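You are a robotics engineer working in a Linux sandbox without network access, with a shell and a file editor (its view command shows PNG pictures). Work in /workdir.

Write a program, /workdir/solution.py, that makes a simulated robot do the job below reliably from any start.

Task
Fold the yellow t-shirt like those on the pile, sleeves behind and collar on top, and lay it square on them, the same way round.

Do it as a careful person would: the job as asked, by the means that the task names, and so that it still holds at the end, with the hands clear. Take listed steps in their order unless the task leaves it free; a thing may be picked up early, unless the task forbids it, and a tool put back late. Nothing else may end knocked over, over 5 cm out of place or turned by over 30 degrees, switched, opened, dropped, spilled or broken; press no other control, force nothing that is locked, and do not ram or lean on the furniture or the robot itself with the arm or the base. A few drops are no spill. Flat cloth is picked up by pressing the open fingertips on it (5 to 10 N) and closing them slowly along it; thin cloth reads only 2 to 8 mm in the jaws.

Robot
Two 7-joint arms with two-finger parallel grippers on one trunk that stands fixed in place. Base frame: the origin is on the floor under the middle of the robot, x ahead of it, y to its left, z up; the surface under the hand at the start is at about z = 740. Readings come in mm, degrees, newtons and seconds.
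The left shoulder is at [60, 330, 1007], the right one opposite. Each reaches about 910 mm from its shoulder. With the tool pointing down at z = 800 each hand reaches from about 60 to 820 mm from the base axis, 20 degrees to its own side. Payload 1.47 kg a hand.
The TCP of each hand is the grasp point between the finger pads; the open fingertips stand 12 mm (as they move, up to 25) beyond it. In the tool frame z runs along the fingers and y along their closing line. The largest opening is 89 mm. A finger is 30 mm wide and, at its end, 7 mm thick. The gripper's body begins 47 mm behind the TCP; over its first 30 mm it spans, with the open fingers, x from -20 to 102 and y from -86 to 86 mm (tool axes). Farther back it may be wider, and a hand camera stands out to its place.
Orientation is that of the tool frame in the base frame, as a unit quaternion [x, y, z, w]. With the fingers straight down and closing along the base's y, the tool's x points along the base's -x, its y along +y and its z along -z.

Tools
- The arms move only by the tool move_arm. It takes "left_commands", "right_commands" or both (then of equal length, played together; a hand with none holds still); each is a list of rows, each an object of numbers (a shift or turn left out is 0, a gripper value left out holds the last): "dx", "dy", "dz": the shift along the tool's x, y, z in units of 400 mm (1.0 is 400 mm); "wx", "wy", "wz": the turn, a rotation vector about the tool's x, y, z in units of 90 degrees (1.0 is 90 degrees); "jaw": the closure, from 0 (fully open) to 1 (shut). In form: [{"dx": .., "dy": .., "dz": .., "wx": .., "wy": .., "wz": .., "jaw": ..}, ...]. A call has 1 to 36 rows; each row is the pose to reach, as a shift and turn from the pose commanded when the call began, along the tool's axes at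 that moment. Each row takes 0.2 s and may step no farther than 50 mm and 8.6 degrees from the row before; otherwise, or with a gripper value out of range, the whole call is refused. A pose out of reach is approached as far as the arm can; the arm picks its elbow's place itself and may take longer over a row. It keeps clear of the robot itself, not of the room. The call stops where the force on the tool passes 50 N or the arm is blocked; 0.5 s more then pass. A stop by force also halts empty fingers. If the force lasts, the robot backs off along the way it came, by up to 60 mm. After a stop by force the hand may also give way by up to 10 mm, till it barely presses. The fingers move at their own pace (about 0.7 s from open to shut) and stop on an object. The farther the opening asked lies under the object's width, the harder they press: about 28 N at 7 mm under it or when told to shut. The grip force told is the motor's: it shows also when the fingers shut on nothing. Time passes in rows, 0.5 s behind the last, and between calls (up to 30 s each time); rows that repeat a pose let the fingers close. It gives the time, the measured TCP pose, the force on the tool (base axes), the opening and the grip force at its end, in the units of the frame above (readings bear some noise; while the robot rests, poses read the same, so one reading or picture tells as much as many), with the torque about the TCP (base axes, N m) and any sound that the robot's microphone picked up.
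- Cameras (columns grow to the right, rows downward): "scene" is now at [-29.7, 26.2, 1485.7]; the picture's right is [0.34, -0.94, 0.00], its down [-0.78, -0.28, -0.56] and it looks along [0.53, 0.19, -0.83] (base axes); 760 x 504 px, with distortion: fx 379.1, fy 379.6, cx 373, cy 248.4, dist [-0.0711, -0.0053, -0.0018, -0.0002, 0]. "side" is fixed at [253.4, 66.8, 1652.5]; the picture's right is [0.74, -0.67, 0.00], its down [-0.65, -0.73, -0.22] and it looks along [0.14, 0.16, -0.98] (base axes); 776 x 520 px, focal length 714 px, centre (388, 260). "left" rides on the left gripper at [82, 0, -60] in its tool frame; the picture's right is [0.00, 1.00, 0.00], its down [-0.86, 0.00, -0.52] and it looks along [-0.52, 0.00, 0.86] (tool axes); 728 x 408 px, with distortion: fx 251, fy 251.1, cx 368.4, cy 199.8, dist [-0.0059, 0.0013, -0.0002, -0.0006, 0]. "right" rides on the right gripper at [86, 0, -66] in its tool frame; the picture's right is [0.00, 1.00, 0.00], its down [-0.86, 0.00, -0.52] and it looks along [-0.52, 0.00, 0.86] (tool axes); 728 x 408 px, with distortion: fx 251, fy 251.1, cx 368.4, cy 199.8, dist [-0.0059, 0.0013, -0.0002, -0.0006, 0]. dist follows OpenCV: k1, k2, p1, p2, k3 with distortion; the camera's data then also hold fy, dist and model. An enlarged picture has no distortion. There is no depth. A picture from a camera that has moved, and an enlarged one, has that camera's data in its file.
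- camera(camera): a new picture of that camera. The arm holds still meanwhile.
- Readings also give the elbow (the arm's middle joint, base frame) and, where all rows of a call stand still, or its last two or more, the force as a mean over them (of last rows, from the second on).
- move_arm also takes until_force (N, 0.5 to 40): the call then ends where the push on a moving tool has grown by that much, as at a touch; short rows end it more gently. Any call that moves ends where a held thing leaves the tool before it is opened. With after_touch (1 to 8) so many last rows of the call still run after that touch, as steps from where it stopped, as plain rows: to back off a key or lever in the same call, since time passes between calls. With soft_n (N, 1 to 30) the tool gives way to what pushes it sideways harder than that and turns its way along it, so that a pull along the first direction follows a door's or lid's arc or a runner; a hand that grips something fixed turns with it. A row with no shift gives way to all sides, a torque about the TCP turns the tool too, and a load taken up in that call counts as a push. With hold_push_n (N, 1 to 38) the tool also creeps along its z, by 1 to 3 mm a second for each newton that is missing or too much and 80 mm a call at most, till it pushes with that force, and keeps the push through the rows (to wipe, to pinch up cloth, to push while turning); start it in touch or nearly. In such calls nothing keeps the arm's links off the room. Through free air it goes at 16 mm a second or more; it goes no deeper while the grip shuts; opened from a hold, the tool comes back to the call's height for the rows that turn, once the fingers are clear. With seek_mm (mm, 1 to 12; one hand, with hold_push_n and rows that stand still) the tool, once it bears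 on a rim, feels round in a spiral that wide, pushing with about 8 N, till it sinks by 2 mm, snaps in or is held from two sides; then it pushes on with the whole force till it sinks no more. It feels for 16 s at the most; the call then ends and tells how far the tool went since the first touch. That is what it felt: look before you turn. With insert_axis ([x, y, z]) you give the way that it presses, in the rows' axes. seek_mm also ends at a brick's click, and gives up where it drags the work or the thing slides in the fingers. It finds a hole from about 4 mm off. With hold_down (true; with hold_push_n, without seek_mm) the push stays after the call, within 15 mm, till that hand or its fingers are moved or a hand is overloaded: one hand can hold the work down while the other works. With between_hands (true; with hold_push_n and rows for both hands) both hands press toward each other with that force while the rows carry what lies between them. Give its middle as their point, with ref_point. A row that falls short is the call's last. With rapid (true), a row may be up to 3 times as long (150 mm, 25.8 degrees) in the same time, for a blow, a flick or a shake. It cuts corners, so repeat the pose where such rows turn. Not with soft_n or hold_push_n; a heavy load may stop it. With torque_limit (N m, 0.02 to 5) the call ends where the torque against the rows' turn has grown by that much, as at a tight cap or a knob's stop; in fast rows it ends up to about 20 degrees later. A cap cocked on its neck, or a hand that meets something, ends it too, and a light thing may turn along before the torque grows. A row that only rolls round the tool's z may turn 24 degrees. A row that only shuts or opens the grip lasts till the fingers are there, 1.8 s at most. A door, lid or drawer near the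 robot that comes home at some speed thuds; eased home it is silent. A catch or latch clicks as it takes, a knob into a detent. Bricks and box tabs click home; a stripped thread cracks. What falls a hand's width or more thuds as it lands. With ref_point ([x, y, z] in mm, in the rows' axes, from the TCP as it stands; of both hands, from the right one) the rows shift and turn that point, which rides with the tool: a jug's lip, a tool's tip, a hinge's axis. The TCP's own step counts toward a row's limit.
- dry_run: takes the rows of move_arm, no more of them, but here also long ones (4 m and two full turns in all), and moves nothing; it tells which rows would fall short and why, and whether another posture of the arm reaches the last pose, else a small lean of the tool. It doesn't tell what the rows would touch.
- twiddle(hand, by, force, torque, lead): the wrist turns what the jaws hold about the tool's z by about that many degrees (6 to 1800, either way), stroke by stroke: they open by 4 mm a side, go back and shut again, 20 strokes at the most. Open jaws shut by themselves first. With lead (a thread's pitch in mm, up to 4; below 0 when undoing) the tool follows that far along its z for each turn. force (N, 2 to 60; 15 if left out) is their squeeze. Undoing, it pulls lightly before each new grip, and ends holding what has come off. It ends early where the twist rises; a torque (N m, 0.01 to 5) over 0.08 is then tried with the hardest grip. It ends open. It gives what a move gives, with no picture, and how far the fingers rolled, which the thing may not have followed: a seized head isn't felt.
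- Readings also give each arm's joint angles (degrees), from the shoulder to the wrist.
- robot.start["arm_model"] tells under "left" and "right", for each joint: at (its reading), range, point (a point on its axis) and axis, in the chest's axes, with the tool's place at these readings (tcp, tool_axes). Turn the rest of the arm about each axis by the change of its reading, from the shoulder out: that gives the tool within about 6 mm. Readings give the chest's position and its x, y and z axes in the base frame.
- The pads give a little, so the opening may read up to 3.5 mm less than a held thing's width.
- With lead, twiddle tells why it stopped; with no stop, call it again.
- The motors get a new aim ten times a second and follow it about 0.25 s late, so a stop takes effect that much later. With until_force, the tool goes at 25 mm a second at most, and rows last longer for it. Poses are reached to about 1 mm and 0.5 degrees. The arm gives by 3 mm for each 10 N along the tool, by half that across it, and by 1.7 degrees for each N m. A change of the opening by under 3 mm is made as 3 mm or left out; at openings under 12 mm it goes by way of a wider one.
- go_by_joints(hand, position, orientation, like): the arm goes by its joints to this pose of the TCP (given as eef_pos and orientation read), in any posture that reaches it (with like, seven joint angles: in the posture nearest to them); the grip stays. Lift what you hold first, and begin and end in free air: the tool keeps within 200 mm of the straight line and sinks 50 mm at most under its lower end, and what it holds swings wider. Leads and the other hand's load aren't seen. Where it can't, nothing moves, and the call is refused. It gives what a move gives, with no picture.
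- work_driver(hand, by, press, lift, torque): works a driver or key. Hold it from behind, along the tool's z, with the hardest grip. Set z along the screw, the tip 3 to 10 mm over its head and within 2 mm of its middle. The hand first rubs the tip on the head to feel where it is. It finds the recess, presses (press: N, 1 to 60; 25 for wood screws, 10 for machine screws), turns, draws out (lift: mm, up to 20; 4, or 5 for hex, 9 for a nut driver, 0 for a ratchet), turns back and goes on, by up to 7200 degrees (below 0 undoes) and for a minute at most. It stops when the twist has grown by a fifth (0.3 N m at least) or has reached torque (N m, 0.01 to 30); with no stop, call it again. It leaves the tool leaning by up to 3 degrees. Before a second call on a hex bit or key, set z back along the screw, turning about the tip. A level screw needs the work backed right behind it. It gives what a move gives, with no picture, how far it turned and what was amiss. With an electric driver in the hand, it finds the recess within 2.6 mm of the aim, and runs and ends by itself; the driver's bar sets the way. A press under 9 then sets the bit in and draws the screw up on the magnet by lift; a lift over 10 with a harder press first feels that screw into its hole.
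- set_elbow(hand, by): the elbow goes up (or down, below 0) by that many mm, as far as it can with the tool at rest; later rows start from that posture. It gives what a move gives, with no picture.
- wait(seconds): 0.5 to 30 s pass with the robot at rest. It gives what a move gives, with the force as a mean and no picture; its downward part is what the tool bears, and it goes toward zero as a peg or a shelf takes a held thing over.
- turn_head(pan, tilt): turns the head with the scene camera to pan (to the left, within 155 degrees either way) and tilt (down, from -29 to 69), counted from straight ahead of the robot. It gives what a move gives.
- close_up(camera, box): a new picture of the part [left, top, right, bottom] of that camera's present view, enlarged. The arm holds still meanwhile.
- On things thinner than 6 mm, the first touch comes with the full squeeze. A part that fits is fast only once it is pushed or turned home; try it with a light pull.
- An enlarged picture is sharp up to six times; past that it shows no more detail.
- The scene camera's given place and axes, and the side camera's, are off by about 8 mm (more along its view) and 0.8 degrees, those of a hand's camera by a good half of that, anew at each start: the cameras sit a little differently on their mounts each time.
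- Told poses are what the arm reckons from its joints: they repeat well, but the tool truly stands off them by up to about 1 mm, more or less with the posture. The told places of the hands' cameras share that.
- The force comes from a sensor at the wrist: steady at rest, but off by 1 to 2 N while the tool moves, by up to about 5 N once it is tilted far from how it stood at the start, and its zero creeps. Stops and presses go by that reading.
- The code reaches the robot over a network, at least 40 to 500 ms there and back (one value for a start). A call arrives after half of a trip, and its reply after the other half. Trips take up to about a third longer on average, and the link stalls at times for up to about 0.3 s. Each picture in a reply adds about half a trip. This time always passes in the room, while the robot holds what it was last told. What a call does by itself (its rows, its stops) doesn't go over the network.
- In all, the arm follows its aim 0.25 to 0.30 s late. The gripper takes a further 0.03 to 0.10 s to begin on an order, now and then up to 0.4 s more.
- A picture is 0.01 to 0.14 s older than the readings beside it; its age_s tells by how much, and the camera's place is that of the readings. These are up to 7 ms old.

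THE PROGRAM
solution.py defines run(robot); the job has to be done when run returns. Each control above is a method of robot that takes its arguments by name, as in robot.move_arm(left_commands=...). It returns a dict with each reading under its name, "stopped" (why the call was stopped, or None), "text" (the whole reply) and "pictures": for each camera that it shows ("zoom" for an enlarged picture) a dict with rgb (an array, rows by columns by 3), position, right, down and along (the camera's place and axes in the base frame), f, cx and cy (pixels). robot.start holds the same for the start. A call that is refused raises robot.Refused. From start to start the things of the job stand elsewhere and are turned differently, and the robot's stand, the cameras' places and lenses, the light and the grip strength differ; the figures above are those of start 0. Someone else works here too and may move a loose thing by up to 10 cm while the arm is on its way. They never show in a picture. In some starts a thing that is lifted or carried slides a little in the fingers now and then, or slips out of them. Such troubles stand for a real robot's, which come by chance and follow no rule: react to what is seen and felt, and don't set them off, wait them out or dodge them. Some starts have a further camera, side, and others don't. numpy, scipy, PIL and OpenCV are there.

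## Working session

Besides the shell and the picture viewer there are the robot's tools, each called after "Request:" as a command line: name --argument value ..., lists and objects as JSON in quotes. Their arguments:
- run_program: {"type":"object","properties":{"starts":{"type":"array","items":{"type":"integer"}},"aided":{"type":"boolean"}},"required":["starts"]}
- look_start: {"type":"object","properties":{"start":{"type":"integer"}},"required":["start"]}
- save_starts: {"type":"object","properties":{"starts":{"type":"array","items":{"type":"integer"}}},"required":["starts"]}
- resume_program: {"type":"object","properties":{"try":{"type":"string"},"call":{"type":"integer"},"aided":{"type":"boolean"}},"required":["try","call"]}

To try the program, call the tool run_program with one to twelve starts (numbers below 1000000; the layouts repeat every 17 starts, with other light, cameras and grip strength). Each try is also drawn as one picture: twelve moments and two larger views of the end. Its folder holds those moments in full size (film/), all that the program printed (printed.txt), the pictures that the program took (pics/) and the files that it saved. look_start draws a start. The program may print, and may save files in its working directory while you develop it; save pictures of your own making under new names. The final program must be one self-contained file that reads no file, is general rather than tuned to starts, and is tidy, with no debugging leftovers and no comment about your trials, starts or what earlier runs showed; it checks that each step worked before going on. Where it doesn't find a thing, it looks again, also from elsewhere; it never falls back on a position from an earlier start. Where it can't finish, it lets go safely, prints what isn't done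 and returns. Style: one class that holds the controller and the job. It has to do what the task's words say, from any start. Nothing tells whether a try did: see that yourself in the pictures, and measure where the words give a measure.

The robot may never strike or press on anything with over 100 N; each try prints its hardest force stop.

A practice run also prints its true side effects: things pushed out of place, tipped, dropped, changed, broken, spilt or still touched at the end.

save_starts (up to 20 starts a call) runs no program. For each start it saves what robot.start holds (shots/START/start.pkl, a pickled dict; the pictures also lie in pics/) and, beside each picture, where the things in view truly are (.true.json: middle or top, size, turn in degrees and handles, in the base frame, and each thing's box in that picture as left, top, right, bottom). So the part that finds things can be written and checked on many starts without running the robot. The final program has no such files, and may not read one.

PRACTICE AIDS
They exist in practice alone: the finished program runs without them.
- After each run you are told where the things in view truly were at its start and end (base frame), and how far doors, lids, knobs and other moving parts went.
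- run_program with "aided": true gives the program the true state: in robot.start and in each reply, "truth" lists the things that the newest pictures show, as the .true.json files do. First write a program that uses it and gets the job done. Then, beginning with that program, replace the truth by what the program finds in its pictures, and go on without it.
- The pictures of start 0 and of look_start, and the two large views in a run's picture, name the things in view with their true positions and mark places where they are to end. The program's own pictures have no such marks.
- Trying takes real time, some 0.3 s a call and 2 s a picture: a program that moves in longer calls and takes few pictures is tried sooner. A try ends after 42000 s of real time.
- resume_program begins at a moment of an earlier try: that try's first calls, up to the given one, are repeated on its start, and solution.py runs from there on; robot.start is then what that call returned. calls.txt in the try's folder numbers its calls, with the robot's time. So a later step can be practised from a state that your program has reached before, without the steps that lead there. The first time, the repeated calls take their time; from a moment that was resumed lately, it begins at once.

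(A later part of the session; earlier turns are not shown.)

```bash
cd /workdir && cat dev/job.py dev/devtools.py dev/ghost.py
```

```text
from base import *

PARK = {"left": dict(xy=(330, 500), z=260, side=20.0, lean=(0, 0)),
        "right": dict(xy=(330, -620), z=260, side=-20.0, lean=(0, 0))}
FOLD_ACROSS = 88.0
FOLD_DOWN = 226.0


class Job(Controller):
    V = {}

    def trace(self, *words):
        pass

    # ---- looking ----

    def find_pile(self, picture, near=None):
        """The pose of the pile's top shirt, or None."""
        eye, top = picture["position"], self.table + PILE_HEIGHT - 6

        def foot(points):
            return eye[:2] + (points - eye[:2]) * (eye[2] - top) / (eye[2] - self.table - 10)

        best = None
        for patch in patches(yellow(resample(picture, table_grid(top))), 25000):
            if near is not None and beyond_edge(patch, place(near, [(0, PILE_LENGTH / 2)]))[0] > 60:
                continue
            turns = [range(a - 42, a + 43, 6) for a in (0, 90, 180, 270)] if near is None else [near[2] + np.arange(-30, 31, 6)]
            for headings in turns:
                pose, share = fit_outline(patch, FOLDED_OUTLINE, headings, near, foot)
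                score = share + (10 * min(neckline(picture, pose, top + 4)[0], 0.03) if near is None else 0)
                if share > 0.75 and (best is None or score > best[0]):
                    best = score, pose
        return None if best is None else best[1]

    def find_front_edge(self, picture):
        """How far ahead the table begins."""
        colours = resample(picture, table_grid(self.table))[:, (GRID_Y > -250) & (GRID_Y < self.pile[1])]
        lab = cv2.cvtColor(cv2.GaussianBlur(colours, (0, 0), 0.8), cv2.COLOR_RGB2LAB).astype(float)
        change = np.percentile(np.linalg.norm((lab[6:] - lab[:-6]) * [1, 3, 3], axis=-1), 30, axis=1)
        ahead = GRID_X[3:-3]
        change[ahead > place(self.pile, FOLDED_OUTLINE)[:, 0].min()] = 0
        return ahead[change > 0.5 * change.max()].max() + 2

    def look(self, name=""):
        """The loose shirt as a patch of the table, or None; keeps track of the pile."""
        picture = self.picture([(x, y, self.table) for x in (self.front - 40, self.front + 620)
                                for y in (self.lane - 480, self.pile[1] + 170)])
        pile = self.find_pile(picture, self.pile)
        if pile is not None:
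            self.pile = pile
        grid = table_grid(self.table + 4)
        eye = picture["position"]
        hidden = np.zeros(grid.shape[:2], np.uint8)
        rim = place(self.pile, [(across * (PILE_HALF_WIDTH + 12), down) for across in (-1, 1) for down in (-14, PILE_LENGTH + 12)])
        rim = np.vstack([rim, eye[:2] + (rim - eye[:2]) * (eye[2] - self.table) / (eye[2] - self.table - PILE_HEIGHT)])
        cv2.fillConvexPoly(hidden, cv2.convexHull(((rim - grid[0, 0, :2]) / CELL)[:, ::-1].astype(np.int32)), 1)
        on_table = (grid[..., 0] > self.front - 40) & (grid[..., 0] < self.front + 700) & (grid[..., 1] < self.pile[1] + 130)
        found = patches(yellow(resample(picture, grid)) & on_table & (hidden == 0))
        self.trace("look", name, picture)
        return found[0] if found else None

    def shows_front(self, pose, z):
        picture = self.picture(at_height(place(pose, [(a, d) for a in (-130, 130) for d in (-40, 150)]), z))
        strength, shift = neckline(picture, pose, z)
        self.trace("look", "neck", picture)
        self.trace("neckline", round(strength, 3), shift)
        return strength > 0.025

    # ---- handling cloth ----

    def park(self, *first, hands=HANDS):
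        return self.go(*first, {"step": 130, **{hand: PARK[hand] for hand in hands}})

    def grip_for(self, hand, xy, outward, tilt, side, slack):
        """The camera's side and the lean with which a hand closes along a direction, its outer finger lower."""
        tip = np.r_[xy, self.table + 6]
        choices = sorted((abs(off) + 0.8 * abs(lean) + 0.25 * abs(wrap(outward + off + flip - side)), off, flip, lean)
                         for off in range(-slack, slack + 1, 5) for flip in (90, -90) for lean in range(-20, 51, 5))
        for _, off, flip, lean in choices:
            camera_side = outward + off + flip
            lean = lean * direction(camera_side) - tilt * direction(outward + off)
            stretch, roll = arm_stretch(hand, tip, tool_turn(camera_side, lean))
            if LEAST_STRETCH <= stretch <= MOST_STRETCH and abs(roll) < 140:
                return dict(side=camera_side, lean=lean)
        return dict(side=azimuth(tip - SHOULDER[hand]), lean=(0, 0))

    def pinch(self, spots, gap=26, tilt=6, thickness=6, over=80, push=7, slack=40):
        """Pinches the cloth; spots gives each hand its place, its outer finger's side and its camera's best side."""
        above = {hand: dict(self.grip_for(hand, xy, outward, tilt, side, slack), xy=xy, z=over, gap=gap)
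                 for hand, (xy, outward, side) in spots.items()}
        self.trace("pinch", {hand: (np.round(a["xy"]), round(a["side"]), np.round(a["lean"])) for hand, a in above.items()})
        self.go({"step": 130, **above}, {"step": 50, **{hand: dict(z=thickness + 3) for hand in spots}})
        if max(np.linalg.norm(self.tip(hand)[:2] - above[hand]["xy"]) for hand in spots) > 12:
            return False
        self.go(*({hand: dict(xy=self.aim[hand]["xy"] + 0.6 * (-1) ** k * direction(self.aim[hand]["side"]), gap=gap * share)
                   for hand in spots} for k, share in enumerate((1, 1, 1, 1, 0.7, 0.4, 0.15, 0, 0, 0))), hold_push_n=push)
        self.trace("pinched", {hand: round(self.aim[hand]["z"], 1) for hand in spots})
        return self.holds(*spots)

    def letting_go(self, hands, sweep=(0, 0), start=None):
        """The legs that open the hands, brush the held edge flat and lift clear."""
        aims = {hand: (start or self.aim)[hand] for hand in hands}
        legs = [{hand: dict(gap=22, z=aims[hand]["z"] + rise) for hand in hands} for rise in (0.7, 1.5)]
        if np.any(sweep):
            legs.append({"step": 20, **{hand: dict(xy=aims[hand]["xy"] + sweep) for hand in hands}})
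        return legs + [{"step": 45, **{hand: dict(z=aims[hand]["z"] + 70) for hand in hands}}]

    def pair(self, middle, width, z, bearing=90, **more):
        """Aims for both hands, with the left one in this direction from the right."""
        return {hand: dict(xy=np.asarray(middle) + SIDE[hand] * width / 2 * direction(bearing), z=z,
                           **{key: value[hand] if isinstance(value, dict) else value for key, value in more.items()})
                for hand in HANDS}

    def width(self):
        return float(np.linalg.norm(self.tip("left") - self.tip("right")))

    def raised(self, hands, by):
        return {hand: dict(z=self.aim[hand]["z"] + by) for hand in hands}

    def turn_over(self, targets, z, lean=(0, 0)):
        """Carries what the hands hold in an arc to these places."""
        starts = {hand: self.aim[hand] for hand in targets}
        way = max(np.linalg.norm(targets[hand] - starts[hand]["xy"]) for hand in targets)
        count = max(4, int(np.ceil(way * 1.5 / 42)))
        legs = []
        for k in range(1, count + 1):
            along, up = (1 - np.cos(np.pi * k / count)) / 2, np.sin(np.pi * k / count)
            legs.append({hand: dict(xy=aim["xy"] + (targets[hand] - aim["xy"]) * along,
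                                    z=aim["z"] + (z - aim["z"]) * k / count + 0.38 * way * up,
                                    lean=aim["lean"] + np.asarray(lean) * k / count) for hand, aim in starts.items()})
        self.go(*legs)
        return self.holds(*targets)

    # ---- spreading ----

    def draw_out(self, cloth):
        """Takes the corner that sticks out farthest and lays the shirt out behind it."""
        middle = cloth.points.mean(0)
        xy, way = tip_of(cloth.points, unit(cloth.points[np.argmax(np.linalg.norm(cloth.points - middle, axis=1))] - middle), 12)
        if not self.pinch({"left": (xy, way + 90, -60)}, gap=20, tilt=0, thickness=12, over=130, slack=90):
            return False
        start, end = np.array([max(self.front, 330), -380]), np.array([max(self.front, 330) + 340, 75])
        self.go(self.raised(["left"], 90), {"step": 100, "left": dict(xy=start, z=530, side=-100, lean=(0, 0))}, {"rows": 1},
                {"step": 60, "left": dict(xy=start + 0.5 * (end - start), z=280, side=-115, lean=(0, 0))},
                {"step": 60, "left": dict(xy=end, z=20, side=-125, lean=(0, 0))})
        return self.holds("left")

    def take_far_corner(self, hand, cloth, outward):
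        xy, way = tip_of(cloth.points, outward)
        return self.pinch({hand: (xy, way + 90, -90)}, gap=24, tilt=0, thickness=8, slack=90)

    def hang(self, length, free_end, width=None):
        """Lifts the shirt in both hands, over the place where its free end is to come down."""
        x = max(free_end - 75, 215)
        lean = (-max(0, (330 - x) / 5), 0)
        self.go(self.raised(HANDS, 50),
                {"step": 85, **self.pair((x, self.lane), width or self.width() - 10, length + 25, side=self.sides, lean=lean)})
        if width is None and self.holds(*HANDS):
            self.go({"step": 5, **self.pair((x, self.lane), max(self.width() + 10, 495), length + 25)}, until_force=2.0)
        self.trace("hang", round(self.width()))
        return self.holds(*HANDS)

    def lay(self, length, free_end):
        """Lays the hanging shirt down, away from the robot, drawing its free end smooth."""
        width, x0, x1 = self.width() - 4, self.aim["left"]["xy"][0], free_end + length
        self.go({"step": 48, **self.pair((x0 + 0.42 * (x1 - x0), self.lane), width, 0.64 * length, lean=(0, 0))},
                {"step": 48, **self.pair((x1 - 18, self.lane), width, 32, lean=(-20, 0))},
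                self.pair((x1, self.lane), width, 6, lean=(-20, 0)))
        return self.holds(*HANDS)

    def take_hem(self, cloth, hem, swapped=False):
        corners = [place(hem, (across, 60)) for across in (-136, 136)]
        corners.sort(key=lambda xy: -xy[0] if swapped else -xy[1])
        edges = [edge_of(cloth.points, xy, hem[2]) for xy in corners]
        if any(edge is None for edge in edges):
            return False
        side = 0 if swapped else -90
        held = self.pinch({hand: (edge - self.V.get("hem_inset", 5) * direction(hem[2]), hem[2], side) for hand, edge in zip(HANDS, edges)})
        turn = 90 - azimuth(self.tip("left") - self.tip("right"))
        self.sides = {hand: self.aim[hand]["side"] + turn for hand in HANDS}
        return held

    def swap_hands(self, width):
        """Lays the hem down pointing at the robot, so that each hand can take the other's corner."""
        x = max(self.front + 175, 480)
        sides = {hand: self.aim[hand]["side"] for hand in HANDS}

        def at(y, z, turn):
            return self.pair((x, y), width, z, 90 + turn, side={hand: sides[hand] + turn for hand in HANDS}, lean=(0, 0))

        self.go(self.raised(HANDS, 50), {"step": 85, **at(-230, LENGTH + 10, 0)}, {"step": 60, **at(-210, 330, 50)},
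                {"step": 60, **at(-100, 140, 70)}, {"step": 50, **at(0, 30, 90)}, at(20, 6, 90))
        self.park(*self.letting_go(HANDS, sweep=np.array([0, 25])))
        cloth = self.look("swap")
        if cloth is None:
            return False
        return self.take_hem(cloth, np.array([x, 30, 90]), swapped=True)

    def spread_out(self):
        """Gets the shirt to lie flat on its front, collar to the robot and hem in the hands; gives its pose."""
        collar_end, hem_end = max(self.front - 5, 275), max(self.front + 40, 330)
        by_hem, cloth = None, self.look("heap")
        for turn in range(self.V.get("turns", 9)):
            held = [hand for hand in HANDS if self.holds(hand)]
            self.trace("turn", turn, held, by_hem)
            if cloth is None:
                return None
            if len(held) == 2:
                length, free_end = (LENGTH - 15, collar_end) if by_hem else (350, hem_end)
                if self.hang(length, free_end, by_hem):
                    self.trace("hanging")
                    self.lay(length, free_end)
                cloth = self.look("laid")
                if cloth is None or not self.holds(*HANDS):
                    by_hem = None
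                    continue
                pose, flat = fit_outline(cloth, SHIRT_OUTLINE, range(150, 211, 6))
                hem, square = fit_outline(cloth, HEM_OUTLINE, range(138, 223, 6))
                self.trace("fits", np.round(pose), round(flat, 2), np.round(hem), round(square, 2))
                if flat > 0.72 and by_hem:
                    if not self.shows_front(pose, self.table + 4):
                        return pose
                    self.swap_hands(by_hem)
                    by_hem = self.width() + 10
                elif square > 0.78:
                    self.go(*self.letting_go(HANDS))
                    self.take_hem(cloth, hem)
                    by_hem = self.width() + 10
                else:
                    by_hem, xy = None, tip_of(cloth.points, direction(180))[0]
                    hand = min(HANDS, key=lambda hand: np.linalg.norm(self.tip(hand)[:2] - xy))
                    self.go(*self.letting_go([hand]))
                    self.take_far_corner(hand, cloth, direction(180))
                    self.sides = {hand: -90 for hand in HANDS}
            elif len(held) == 1 and self.V.get("_rope"):
                self.V["_rope"] = False
                away = np.linalg.norm(cloth.points - self.tip(held[0])[:2], axis=1)
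                self.take_far_corner(OTHER[held[0]], cloth, unit(cloth.points[away.argmax()] - self.tip(held[0])[:2]))
                by_hem, self.sides = None, {hand: -90 for hand in HANDS}
            else:
                if turn:
                    self.park(*self.letting_go(HANDS))
                    cloth = self.look("again")
                hem, square = fit_outline(cloth, HEM_OUTLINE)
                if square > 0.85 and abs(wrap(hem[2] - 180)) < 60:
                    self.take_hem(cloth, hem)
                    by_hem = self.width() + 10
                elif square > 0.85 and abs(wrap(hem[2] - 90)) < 30:
                    self.take_hem(cloth, hem, swapped=True)
                    by_hem = self.width() + 10
                else:
                    self.V["_rope"] = self.draw_out(cloth)
                    cloth = self.look("rope")
        return None

    # ---- folding ----

    def fold_in(self, hand, cloth, pose, rows, slant, z, name):
        """Pinches what lies farthest out on a hand's side within these rows of the pattern, and folds it in."""
        across, down = unplace(pose, cloth.points).T
        sign = -SIDE[hand]
        outward = pose[2] + sign * (90 + slant)
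        points = cloth.points[(down > rows[0]) & (down < rows[1])]
        reach = points @ direction(outward)
        edge = edge_of(points, points[reach > reach.max() - 14].mean(0), outward)
        inward = -sign * direction(pose[2] + 90)
        if not self.pinch({hand: (edge - 5 * direction(outward), outward, 0)}):
            self.go(*self.letting_go([hand]))
            return False
        beyond = sign * unplace(pose, self.aim[hand]["xy"])[0] - self.V.get("anchor", 8) - FOLD_ACROSS
        self.trace("fold", name, round(beyond))
        held = self.turn_over({hand: self.aim[hand]["xy"] + inward * (2 * beyond + self.V.get("anchor", 8) - 4)}, z, -25 * inward)
        self.go(*self.letting_go([hand], sweep=inward * self.V.get("sweep", 30)))
        return held

    def fold_sides(self, pose):
        if self.V.get("hem_first"):
            for hand in HANDS:
                sign = -SIDE[hand]
                inward = -sign * direction(pose[2] + 90)
                beyond = sign * unplace(pose, self.aim[hand]["xy"])[0] - FOLD_ACROSS
                self.turn_over({hand: self.aim[hand]["xy"] + inward * (2 * beyond - 4) + 6 * direction(pose[2])}, 10)
                self.park(*self.letting_go([hand], sweep=inward * 20), hands=[hand])
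        else:
            self.park(*self.letting_go(HANDS, sweep=-direction(pose[2]) * self.V.get("sweep", 30)))
        cloth = self.look("flat")
        if not self.V.get("hem_first"):
            pose = fit_outline(cloth, SHIRT_OUTLINE, [], near=pose)[0]
        for hand, z in zip(HANDS, (11, 16)):
            self.fold_in(hand, cloth, pose, (40, 205), 25, z, "sleeve")
            if not self.V.get("hem_first"):
                across, down = unplace(pose, cloth.points).T
                end = np.percentile(down[-SIDE[hand] * across > 110], 99.5)
                self.fold_in(hand, cloth, pose, (end - 42, end - 4), 0, 10, "hem")
            self.park(hands=[hand])
            cloth = self.look("side_" + hand)
        return cloth, pose

    def fold_in_half(self, cloth, pose):
        across, down = unplace(pose, cloth.points).T
        top = np.percentile(down[abs(across) < 60], 0.3)
        spots, ends = {}, {}
        for hand in HANDS:
            sign = -SIDE[hand]
            ends[hand] = np.percentile(down[abs(sign * across - 68) < 12], 99.5)
            edge = edge_of(cloth.points, place(pose, (0, ends[hand] - 22)), pose[2] + sign * 90)
            spots[hand] = (edge - 9 * direction(pose[2] + sign * 90), pose[2] + sign * 90, 0)
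        if not self.pinch(spots, gap=34, tilt=10, thickness=12, slack=20):
            return False
        targets = {}
        for hand in HANDS:
            across, down = unplace(pose, self.aim[hand]["xy"])
            targets[hand] = place(pose, (across, 2 * (top + FOLD_DOWN) - down + 8))
        self.trace("half", round(top), ends)
        held = self.turn_over(targets, 22)
        self.park(*self.letting_go(HANDS))
        return held

    def take_end(self, cloth, pose, outward, gap, inset, tilt, thickness):
        across, down = unplace(pose, cloth.points).T
        rows = down < down.min() + 80 if abs(wrap(outward - pose[2])) < 90 else down > down.max() - 80
        low, high = np.percentile(across[rows], [0.5, 99.5])
        spots = {}
        for hand, at in zip(HANDS, (low + 26, high - 26)):
            edge = edge_of(cloth.points, place(pose, (at, 100)), outward)
            spots[hand] = (edge - inset * direction(outward), outward, self.V.get("sides", {"left": 90, "right": -90})[hand])
        return self.pinch(spots, gap=gap, tilt=tilt, thickness=thickness, slack=0, push=self.V.get("push", 8)), np.ptp(down)

    def stack(self, cloth, pose):
        how = self.V.get("carry", "fold")
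        gap = self.V.get("gap", 40)
        held, length = self.take_end(cloth, pose, pose[2] + (180 if how == "fold" else 0), gap, gap / 2 - 9, self.V.get("tilt", 12), 20 if how != "strip" else 12)
        if not held:
            return False
        self.trace("hands")
        width, sides = self.width(), {hand: self.aim[hand]["side"] for hand in HANDS}
        middle = (self.aim["left"]["xy"] + self.aim["right"]["xy"]) / 2
        hanging = length - (22 if how == "fold" else 35)
        toward = direction(pose[2]) * (1 if how == "fold" else -1)
        clear = hanging + PILE_HEIGHT + 30
        self.go({"step": 35, **self.pair(middle + 0.3 * hanging * toward, width, 0.55 * hanging)},
                {"step": 35, **self.pair(middle + 0.75 * hanging * toward, width, hanging, lean=(0, 0))},
                {"step": 35, **self.pair(middle + 0.75 * hanging * toward, width, clear, lean=(0, 0))})
        self.trace("hanging")
        pile = self.pile
        ahead = direction(pile[2])

        def at(down, z, lean=0):
            return {"step": 32, **self.pair(place(pile, (0, down)), width, PILE_HEIGHT + z, pile[2] + 90, lean=lean * ahead,
                                            side={hand: sides[hand] + wrap(pile[2] - pose[2] + 180) for hand in HANDS})}

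        if how == "fold":
            self.go(at(-25, clear - PILE_HEIGHT), {"rows": 1})
            self.trace("hanging")
            self.go(at(-25, hanging - 18), at(0.4 * hanging, 0.66 * hanging, 10), at(hanging - 16, 40, 30), at(hanging, 12, 30))
            sweep = -ahead
        elif how == "collar":
            self.go(at(length + 20, clear - PILE_HEIGHT), {"rows": 1})
            self.trace("hanging")
            self.go(at(length + 20, hanging - 18), at(length - 0.4 * hanging, 0.66 * hanging, -10), at(51, 40, -30), at(35, 12, -30))
            sweep = ahead
        else:
            top = FOLD_DOWN - 35
            self.go(at(-20, clear - PILE_HEIGHT), {"rows": 1})
            self.trace("hanging")
            self.go(at(-20, hanging - 15), at(120, top + 125), at(FOLD_DOWN + 35, top + 15), at(FOLD_DOWN - 30, top - 25),
                    at(90, 85, -20), at(35, 14, -30))
            sweep = ahead
        self.trace("hanging")
        self.park(*self.letting_go(HANDS, sweep=sweep * self.V.get("last_sweep", 0)))
        return True

    def get_ready(self):
        self.go_by_joints("right", xy=(480, -480), z=135)
        self.go_by_joints("left", xy=(600, 200), z=165)
        self.face(0, 55)
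        self.calibrate()
        self.park()
        picture = self.picture()
        self.pile = self.find_pile(picture)
        self.front = self.find_front_edge(picture)
        self.lane = min(place(self.pile, FOLDED_OUTLINE)[:, 1].min() - 280, 0)
        self.trace("look", "survey", picture)
        self.trace("ready", self.mount.round(2), self.pile.round(1), self.front, self.lane)

    def work(self):
        self.get_ready()
        pose = self.spread_out()
        if pose is None:
            return
        cloth, pose = self.fold_sides(pose)
        if self.V.get("carry") != "strip":
            self.fold_in_half(cloth, pose)
            cloth = self.look("half")
        self.stack(cloth, pose)
        self.trace("look", "placed", self.picture(at_height(place(self.pile, [(a, d) for a in (-200, 200) for d in (-80, 320)]), self.table + 50)))
import os, pickle, time
from job import *
np.set_printoptions(precision=1, suppress=True, linewidth=200)
def log(*a):
    with open('log.txt','a') as f: f.write(' '.join(str(x) for x in a)+'\n')
class Traced:
    n=0; k=0; t0=None; hand_pics=True
    def call(s,control,**kw):
        t0=time.time(); s.t0=s.t0 or t0; s.n+=1; truth=s.state.get('truth')
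        try: r=super().call(control,**kw)
        except s.robot.Refused as e: log(f'#{s.n} {control} REFUSED {e}'); raise
        if not r.get('truth'): s.state['truth']=truth
        if control in('close_up','camera'): return r
        extra=[l[:230] for l in r['text'].split('\n') if l and not l.startswith(('t:','left_','right_','chest','head','left joints','right joints','taken')) and l!=r.get('stopped')]
        log(f'#{s.n} {control} rows {max(len(kw.get(h+"_commands",[])) for h in HANDS)} wall {time.time()-t0:.0f}/{time.time()-s.t0:.0f} t={r.get("t")}',*(['STOP',str(r['stopped'])[:200]] if r.get('stopped') else []),*extra)
        for h in HANDS:
            if h+'_commands' in kw or kw.get('hand')==h:
                log('     ',h[0],s.tip(h)-[0,0,740],'F',r[h+'_force'],'gap',r[h+'_finger_gap'],r[h+'_gripper_force'],'q',np.round(r[h+'_joint angles']).astype(int).tolist())
        return r
    def go(s,*a,**k):
        ok=super().go(*a,**k)
        if not ok and not k: log('   NOT THERE')
        return ok
    def save(s,name,p):
        s.k+=1; pickle.dump((p,s.state.get('truth'),{k:v for k,v in s.state.items() if k not in('pictures','arm_model','truth')}),open(f'v{s.k:02d}_{name}.pkl','wb')); log('   view',s.k,name)
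    def trace(s,what,*a):
        if what=='look': return s.save(*a)
        if what=='hanging':
            mid=(s.tip('left')+s.tip('right'))/2; w=s.width()/2+110
            return s.save('hang',s.picture([[mid[0]+dx,mid[1]+dy,z] for dx in(-90,90) for dy in(-w,w) for z in(s.table,mid[2]+50)]))
        if what=='hands':
            mid=(s.tip('left')+s.tip('right'))/2
            return s.save('grip',s.picture([mid+[dx,dy,dz] for dx in(-60,60) for dy in(-120,120) for dz in(0,50)]))
        log('  ',what,*a)
"""Runs the job's motions with made-up sightings of the cloth."""
from devtools import *
def polygon(P):
    m=np.zeros((len(GRID_X),len(GRID_Y)),np.uint8); cv2.fillPoly(m,[((np.array(P)-[GRID_X[0],GRID_Y[0]])/CELL)[:,::-1].round().astype(np.int32)],1); return patches(m>0)[0]
def sym(*h): return list(h)+[(-a,d) for a,d in h[::-1]]
T=sym(*COLLAR,(127,41),(240,103),(192,187),(157,180),(155,435))
class Ghost(Traced,Job):
    lays=0; necks=0; real=False
    def holds(s,*hands): return all(s.aim[h]['gap']==0 and s.took.get(h) for h in hands)
    took={}
    def pinch(s,spots,**k):
        s.took=dict(s.took,**{h:True for h in spots}); return super().pinch(spots,**k)
    def shows_front(s,*a): s.necks+=1; return s.necks==1
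    def trace(s,what,*a):
        if what not in('look','hanging','hands'): log('  ',what,*a)
    def look(s,name=''):
        log('   look',name); l=s.aim['left']['xy']; r=s.aim['right']['xy']; pose=np.array([max(s.front-5,275),s.lane,180.])
        if name=='heap': c=place(s.pile,(-270,110)); return polygon([c+direction(a)*(125 if a==150 else 85) for a in range(0,360,15)])
        if name=='rope': return polygon([l,l+[-100,-300],l+[-280,-380],l+[-200,-120]])
        if name=='swap': x=max(s.front+175,480); return polygon([(x-155,32),(x+155,32),(x+155,-200),(x-155,-200)])
        if name=='laid':
            s.lays+=1
            if s.lays==1: return polygon([l,r,r+[-300,130]])
            if s.lays==2: return polygon(place(np.array([l[0]-340,s.lane,180]),sym((155,0),(155,270),(240,270),(240,340))))
            return polygon(place(pose,T))
        if name in('flat','side_left'): return polygon(place(pose,T))
        return polygon(place(pose,sym(*COLLAR,(90,25),(90,435 if name=='side_right' else 228))))
```

Request:
run_program --starts '[0,7,10,14,11,8,1,13]' --aided true

```text
start 0: the program ran to its end; ended at 184 s after 74 calls; force stops 0; side effects: none; picture: runs/011_start0/film.png
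truly, at the start (base frame, mm): yellow t-shirt middle [432.0, 152.0, 770.0], its own corners (two of the hem, then the upper outer ends) [[400.0, 146.0, 751.0], [424.0, 136.0, 741.0], [473.0, 57.0, 741.0], [430.0, 255.0, 742.0]], the middle of its top edge [481.0, 160.0, 742.0], 22% lying open; folded yellow t-shirt middle [392.0, 465.0, 771.0], turned -89.0 degrees; folded yellow t-shirt middle [402.0, 469.0, 750.0], turned -91.0 degrees
truly, at the end (base frame, mm): yellow t-shirt middle [506.0, -807.0, 776.0], its own corners (two of the hem, then the upper outer ends) [[500.0, -800.0, 779.0], [536.0, -825.0, 741.0], [498.0, -866.0, 741.0], [499.0, -778.0, 741.0]], the middle of its top edge [594.0, -827.0, 748.0], 17% lying open; folded yellow t-shirt middle [392.0, 465.0, 771.0], turned -89.0 degrees; folded yellow t-shirt middle [402.0, 469.0, 750.0], turned -91.0 degrees

start 7: the program ran to its end; ended at 179 s after 74 calls; force stops 0; side effects: none; picture: runs/011_start7/film.png
truly, at the start (base frame, mm): yellow t-shirt middle [386.0, -69.0, 770.0], its own corners (two of the hem, then the upper outer ends) [[361.0, -91.0, 751.0], [387.0, -87.0, 741.0], [470.0, -129.0, 741.0], [329.0, 17.0, 742.0]], the middle of its top edge [423.0, -37.0, 742.0], 22% lying open; folded yellow t-shirt middle [392.0, 215.0, 771.0], turned -89.0 degrees; folded yellow t-shirt middle [402.0, 220.0, 750.0], turned -91.0 degrees
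truly, at the end (base frame, mm): yellow t-shirt middle [509.0, -804.0, 775.0], its own corners (two of the hem, then the upper outer ends) [[528.0, -802.0, 791.0], [557.0, -829.0, 741.0], [536.0, -855.0, 741.0], [480.0, -849.0, 741.0]], the middle of its top edge [548.0, -796.0, 742.0], 19% lying open; folded yellow t-shirt middle [392.0, 215.0, 771.0], turned -89.0 degrees; folded yellow t-shirt middle [402.0, 220.0, 750.0], turned -91.0 degrees

start 10: the program crashed; ended at 24 s after 15 calls; force stops 0; side effects: none; picture: runs/011_start10/film.png
truly, at the start (base frame, mm): yellow t-shirt middle [599.0, -4.0, 770.0], its own corners (two of the hem, then the upper outer ends) [[571.0, -22.0, 751.0], [597.0, -22.0, 741.0], [673.0, -76.0, 741.0], [556.0, 90.0, 742.0]], the middle of its top edge [640.0, 22.0, 742.0], 22% lying open; folded yellow t-shirt middle [592.0, 266.0, 771.0], turned -89.0 degrees; folded yellow t-shirt middle [602.0, 270.0, 750.0], turned -91.0 degrees
truly, at the end (base frame, mm): yellow t-shirt middle [599.0, -4.0, 770.0], its own corners (two of the hem, then the upper outer ends) [[571.0, -22.0, 751.0], [597.0, -22.0, 741.0], [673.0, -76.0, 741.0], [556.0, 90.0, 742.0]], the middle of its top edge [640.0, 22.0, 742.0], 22% lying open; folded yellow t-shirt middle [592.0, 266.0, 771.0], turned -89.0 degrees; folded yellow t-shirt middle [602.0, 270.0, 750.0], turned -91.0 degrees
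Traceback (most recent call last):
  File "solution.py", line 13, in run
    g=G(robot); g.V=VAR[int(os.getcwd().split('start')[-1])]; g.work()
                                                              ~~~~~~^^
  File "/workdir/dev/job.py", line 388, in work
    self.get_ready()
    ~~~~~~~~~~~~~~^^
  File "solution.py", line 6, in get_ready
    super().get_ready()
    ~~~~~~~~~~~~~~~~~^^
  File "/workdir/dev/job.py", line 382, in get_ready
    self.front = self.find_front_edge(picture)
                 ~~~~~~~~~~~~~~~~~~~~^^^^^^^^^
  File "/workdir/dev/job.py", line 38, in find_front_edge
    colours = resample(picture, table_grid(self.table))[:, (GRID_Y > -250) & (GRID_Y < self.pile[1])]
                                                                                       ~~~~~~~~~^^^
TypeError: 'NoneType' object is not subscriptable

start 14: the program ran to its end; ended at 173 s after 64 calls; force stops 0; side effects: none; picture: runs/011_start14/film.png
truly, at the start (base frame, mm): yellow t-shirt middle [392.0, -28.0, 770.0], its own corners (two of the hem, then the upper outer ends) [[360.0, -38.0, 751.0], [384.0, -45.0, 741.0], [441.0, -119.0, 741.0], [379.0, 74.0, 742.0]], the middle of its top edge [439.0, -16.0, 742.0], 22% lying open; folded yellow t-shirt middle [392.0, 265.0, 771.0], turned -89.0 degrees; folded yellow t-shirt middle [402.0, 270.0, 750.0], turned -91.0 degrees; box leaflet middle [891.0, 190.0, 873.0], turned -90.0 degrees
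truly, at the end (base frame, mm): yellow t-shirt middle [508.0, -807.0, 776.0], its own corners (two of the hem, then the upper outer ends) [[496.0, -825.0, 773.0], [535.0, -833.0, 742.0], [507.0, -843.0, 741.0], [482.0, -826.0, 741.0]], the middle of its top edge [584.0, -799.0, 742.0], 17% lying open; folded yellow t-shirt middle [392.0, 265.0, 771.0], turned -89.0 degrees; folded yellow t-shirt middle [402.0, 270.0, 750.0], turned -91.0 degrees

start 11: the program crashed; ended at 19 s after 15 calls; force stops 0; side effects: none; picture: runs/011_start11/film.png
truly, at the start (base frame, mm): yellow t-shirt middle [589.0, -5.0, 770.0], its own corners (two of the hem, then the upper outer ends) [[556.0, -9.0, 751.0], [579.0, -20.0, 741.0], [623.0, -103.0, 741.0], [594.0, 98.0, 742.0]], the middle of its top edge [638.0, 0.0, 742.0], 22% lying open; folded yellow t-shirt middle [592.0, 265.0, 771.0], turned -89.0 degrees; folded yellow t-shirt middle [602.0, 269.0, 750.0], turned -91.0 degrees
truly, at the end (base frame, mm): yellow t-shirt middle [589.0, -5.0, 770.0], its own corners (two of the hem, then the upper outer ends) [[556.0, -9.0, 751.0], [579.0, -20.0, 741.0], [623.0, -103.0, 741.0], [594.0, 98.0, 742.0]], the middle of its top edge [638.0, 0.0, 742.0], 22% lying open; folded yellow t-shirt middle [592.0, 265.0, 771.0], turned -89.0 degrees; folded yellow t-shirt middle [602.0, 269.0, 750.0], turned -91.0 degrees
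Traceback (most recent call last):
  File "solution.py", line 13, in run
    g=G(robot); g.V=VAR[int(os.getcwd().split('start')[-1])]; g.work()
                                                              ~~~~~~^^
  File "/workdir/dev/job.py", line 388, in work
    self.get_ready()
    ~~~~~~~~~~~~~~^^
  File "solution.py", line 6, in get_ready
    super().get_ready()
    ~~~~~~~~~~~~~~~~~^^
  File "/workdir/dev/job.py", line 382, in get_ready
    self.front = self.find_front_edge(picture)
                 ~~~~~~~~~~~~~~~~~~~~^^^^^^^^^
  File "/workdir/dev/job.py", line 38, in find_front_edge
    colours = resample(picture, table_grid(self.table))[:, (GRID_Y > -250) & (GRID_Y < self.pile[1])]
                                                                                       ~~~~~~~~~^^^
TypeError: 'NoneType' object is not subscriptable

start 8: the program ran to its end; ended at 168 s after 69 calls; force stops 0; side effects: none; picture: runs/011_start8/film.png
truly, at the start (base frame, mm): yellow t-shirt middle [533.0, 65.0, 770.0], its own corners (two of the hem, then the upper outer ends) [[502.0, 56.0, 751.0], [526.0, 48.0, 741.0], [582.0, -27.0, 741.0], [522.0, 167.0, 742.0]], the middle of its top edge [581.0, 77.0, 742.0], 22% lying open; folded yellow t-shirt middle [442.0, 365.0, 771.0], turned -89.0 degrees; folded yellow t-shirt middle [452.0, 370.0, 750.0], turned -91.0 degrees
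truly, at the end (base frame, mm): yellow t-shirt middle [546.0, -805.0, 772.0], its own corners (two of the hem, then the upper outer ends) [[548.0, -799.0, 773.0], [585.0, -838.0, 741.0], [544.0, -876.0, 741.0], [522.0, -799.0, 741.0]], the middle of its top edge [640.0, -821.0, 752.0], 22% lying open; folded yellow t-shirt middle [442.0, 365.0, 771.0], turned -89.0 degrees; folded yellow t-shirt middle [452.0, 370.0, 750.0], turned -91.0 degrees

start 1: the program ran to its end; ended at 152 s after 65 calls; force stops 0; side effects: none; picture: runs/011_start1/film.png
truly, at the start (base frame, mm): yellow t-shirt middle [574.0, -35.0, 770.0], its own corners (two of the hem, then the upper outer ends) [[542.0, -43.0, 751.0], [566.0, -52.0, 741.0], [617.0, -130.0, 741.0], [569.0, 67.0, 742.0]], the middle of its top edge [623.0, -26.0, 742.0], 22% lying open; folded yellow t-shirt middle [542.0, 216.0, 771.0], turned -89.0 degrees; folded yellow t-shirt middle [552.0, 220.0, 750.0], turned -91.0 degrees
truly, at the end (base frame, mm): yellow t-shirt middle [653.0, -803.0, 770.0], its own corners (two of the hem, then the upper outer ends) [[653.0, -807.0, 763.0], [677.0, -838.0, 742.0], [626.0, -908.0, 741.0], [628.0, -813.0, 741.0]], the middle of its top edge [729.0, -841.0, 743.0], 22% lying open; folded yellow t-shirt middle [542.0, 216.0, 771.0], turned -89.0 degrees; folded yellow t-shirt middle [552.0, 220.0, 750.0], turned -91.0 degrees

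start 13: the program ran to its end; ended at 149 s after 65 calls; force stops 0; side effects: none; picture: runs/011_start13/film.png
truly, at the start (base frame, mm): yellow t-shirt middle [519.0, -68.0, 770.0], its own corners (two of the hem, then the upper outer ends) [[486.0, -77.0, 751.0], [511.0, -85.0, 741.0], [564.0, -161.0, 741.0], [510.0, 34.0, 742.0]], the middle of its top edge [566.0, -58.0, 742.0], 22% lying open; folded yellow t-shirt middle [392.0, 215.0, 771.0], turned -89.0 degrees; folded yellow t-shirt middle [402.0, 220.0, 750.0], turned -91.0 degrees
truly, at the end (base frame, mm): yellow t-shirt middle [515.0, -795.0, 768.0], its own corners (two of the hem, then the upper outer ends) [[483.0, -804.0, 764.0], [505.0, -826.0, 742.0], [529.0, -931.0, 741.0], [493.0, -802.0, 741.0]], the middle of its top edge [554.0, -814.0, 754.0], 22% lying open; folded yellow t-shirt middle [392.0, 215.0, 771.0], turned -89.0 degrees; folded yellow t-shirt middle [402.0, 220.0, 750.0], turned -91.0 degrees
```

```bash
cd /workdir; for s in 0 7 14 8 1 13; do echo "== $s"; grep -E -B1 -A3 "STOP|REFUSED" runs/011_start$s/log.txt | cut -c1-260; grep -E -B3 "NOT THERE" runs/011_start$s/log.txt | cut -c1-260; grep -E "ready|truth" runs/011_start$s/log.txt | cut -c1-260; done
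```

```text
== 0
#72 move_arm rows 13 wall 15/712 t=179.1 left hand out of reach, approached as far as the arm can: row 11 (row 11: the arm would meet the other arm; short by 8.0 mm and 1.0 degrees) right hand out of reach, approached as far as the arm can: row 11 (row 11: the
      l [312.8 531.7  89.8] F [-0.4, -1.3, -0.2] gap 0.0 22.3 q [15, -90, -81, 163, -77, 68, 87]
      r [315.6 402.6  96.2] F [-0.3, 0.3, -0.7] gap 0.0 19.8 q [97, 60, -34, 62, -2, 44, 175]
   NOT THERE
   ready [ 0.4 -5.   4.1 -0.2 -0.2 -0.7] [496.4 468.2   2.6] 202.0 0
truth [([432.0, 152.0, 770.0], None), ([392.0, 465.0, 771.0], -89.0), ([402.0, 469.0, 750.0], -91.0)]
== 7
   ready [ 10.4   4.6 -14.6  -0.8   0.8   0.7] [499.6 217.4   0.3] 204.0 -153.76182552536957
truth [([386.0, -69.0, 770.0], None), ([392.0, 215.0, 771.0], -89.0), ([402.0, 220.0, 750.0], -91.0)]
== 14
#63 move_arm rows 8 wall 12/684 t=171.5
      l [303.4  -9.7  17.3] F [10.8, 48.7, 1.6] gap 39.5 0.0 q [-52, -20, 115, 147, 30, 20, -49]
      r [ 298.4 -177.5   25.1] F [-10.4, -48.6, -1.3] gap 40.5 0.0 q [-4, -26, 56, 172, 23, 20, 119]
   NOT THERE
   ready [ 8.6  6.1 -3.8 -0.4  0.2  0.3] [501.2 266.2  -1.6] 204.0 -103.81666856195696
truth [([392.0, -28.0, 770.0], None), ([392.0, 265.0, 771.0], -89.0), ([402.0, 270.0, 750.0], -91.0)]
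== 8
#68 move_arm rows 8 wall 7/651 t=167.7
      l [493.9  74.2  27.8] F [-3.4, 21.5, 3.4] gap 40.0 0.1 q [56, 31, -32, 109, 29, 56, 99]
      r [496.2 -78.4  24.2] F [3.5, -22.0, -3.7] gap 40.5 0.0 q [-8, 35, 39, 108, -16, 55, -50]
   NOT THERE
   ready [-4.3 -7.8 -5.   0.1  0.3 -1. ] [548.4 369.4   1.2] 246.0 -2.3081803838091446
truth [([533.0, 65.0, 770.0], None), ([442.0, 365.0, 771.0], -89.0), ([452.0, 370.0, 750.0], -91.0)]
== 1
#64 move_arm rows 8 wall 5/591 t=152.2
      l [364.6 -72.8  14.7] F [3.7, 26.1, -2.7] gap 40.5 0.1 q [85, 23, -29, 129, 6, 23, -35]
      r [ 355.5 -226.6   14.3] F [-4.4, -25.8, 2.0] gap 40.0 0.1 q [-3, -11, 30, 171, 20, 8, 97]
   NOT THERE
   ready [-4.2 -0.8 -0.9 -0.4 -0.2  0.2] [647.7 217.5   0.5] 342.0 -153.7572927234117
truth [([574.0, -35.0, 770.0], None), ([542.0, 216.0, 771.0], -89.0), ([552.0, 220.0, 750.0], -91.0)]
== 13
#64 move_arm rows 8 wall 6/612 t=149.0 left hand out of reach, approached as far as the arm can: row 6 (row 6: the arm would meet the other arm; short by 34.0 mm and 6.0 degrees) right hand out of reach, approached as far as the arm can: row 6 (row 6: the arm 
      l [296.8 -40.7  85.8] F [2.1, 26.8, -3.3] gap 40.3 0.0 q [67, 1, -6, 139, -16, 35, -10]
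      r [ 293.5 -240.7   87.7] F [-1.3, -27.0, 3.1] gap 40.3 0.0 q [-1, -45, 47, 170, 14, 47, 115]
   NOT THERE
   ready [ 2.8  0.8 12.5  0.2  0.7  0.2] [499.7 219.3   0.5] 202.0 -152.03488273345752
truth [([519.0, -68.0, 770.0], None), ([392.0, 215.0, 771.0], -89.0), ([402.0, 220.0, 750.0], -91.0)]
```

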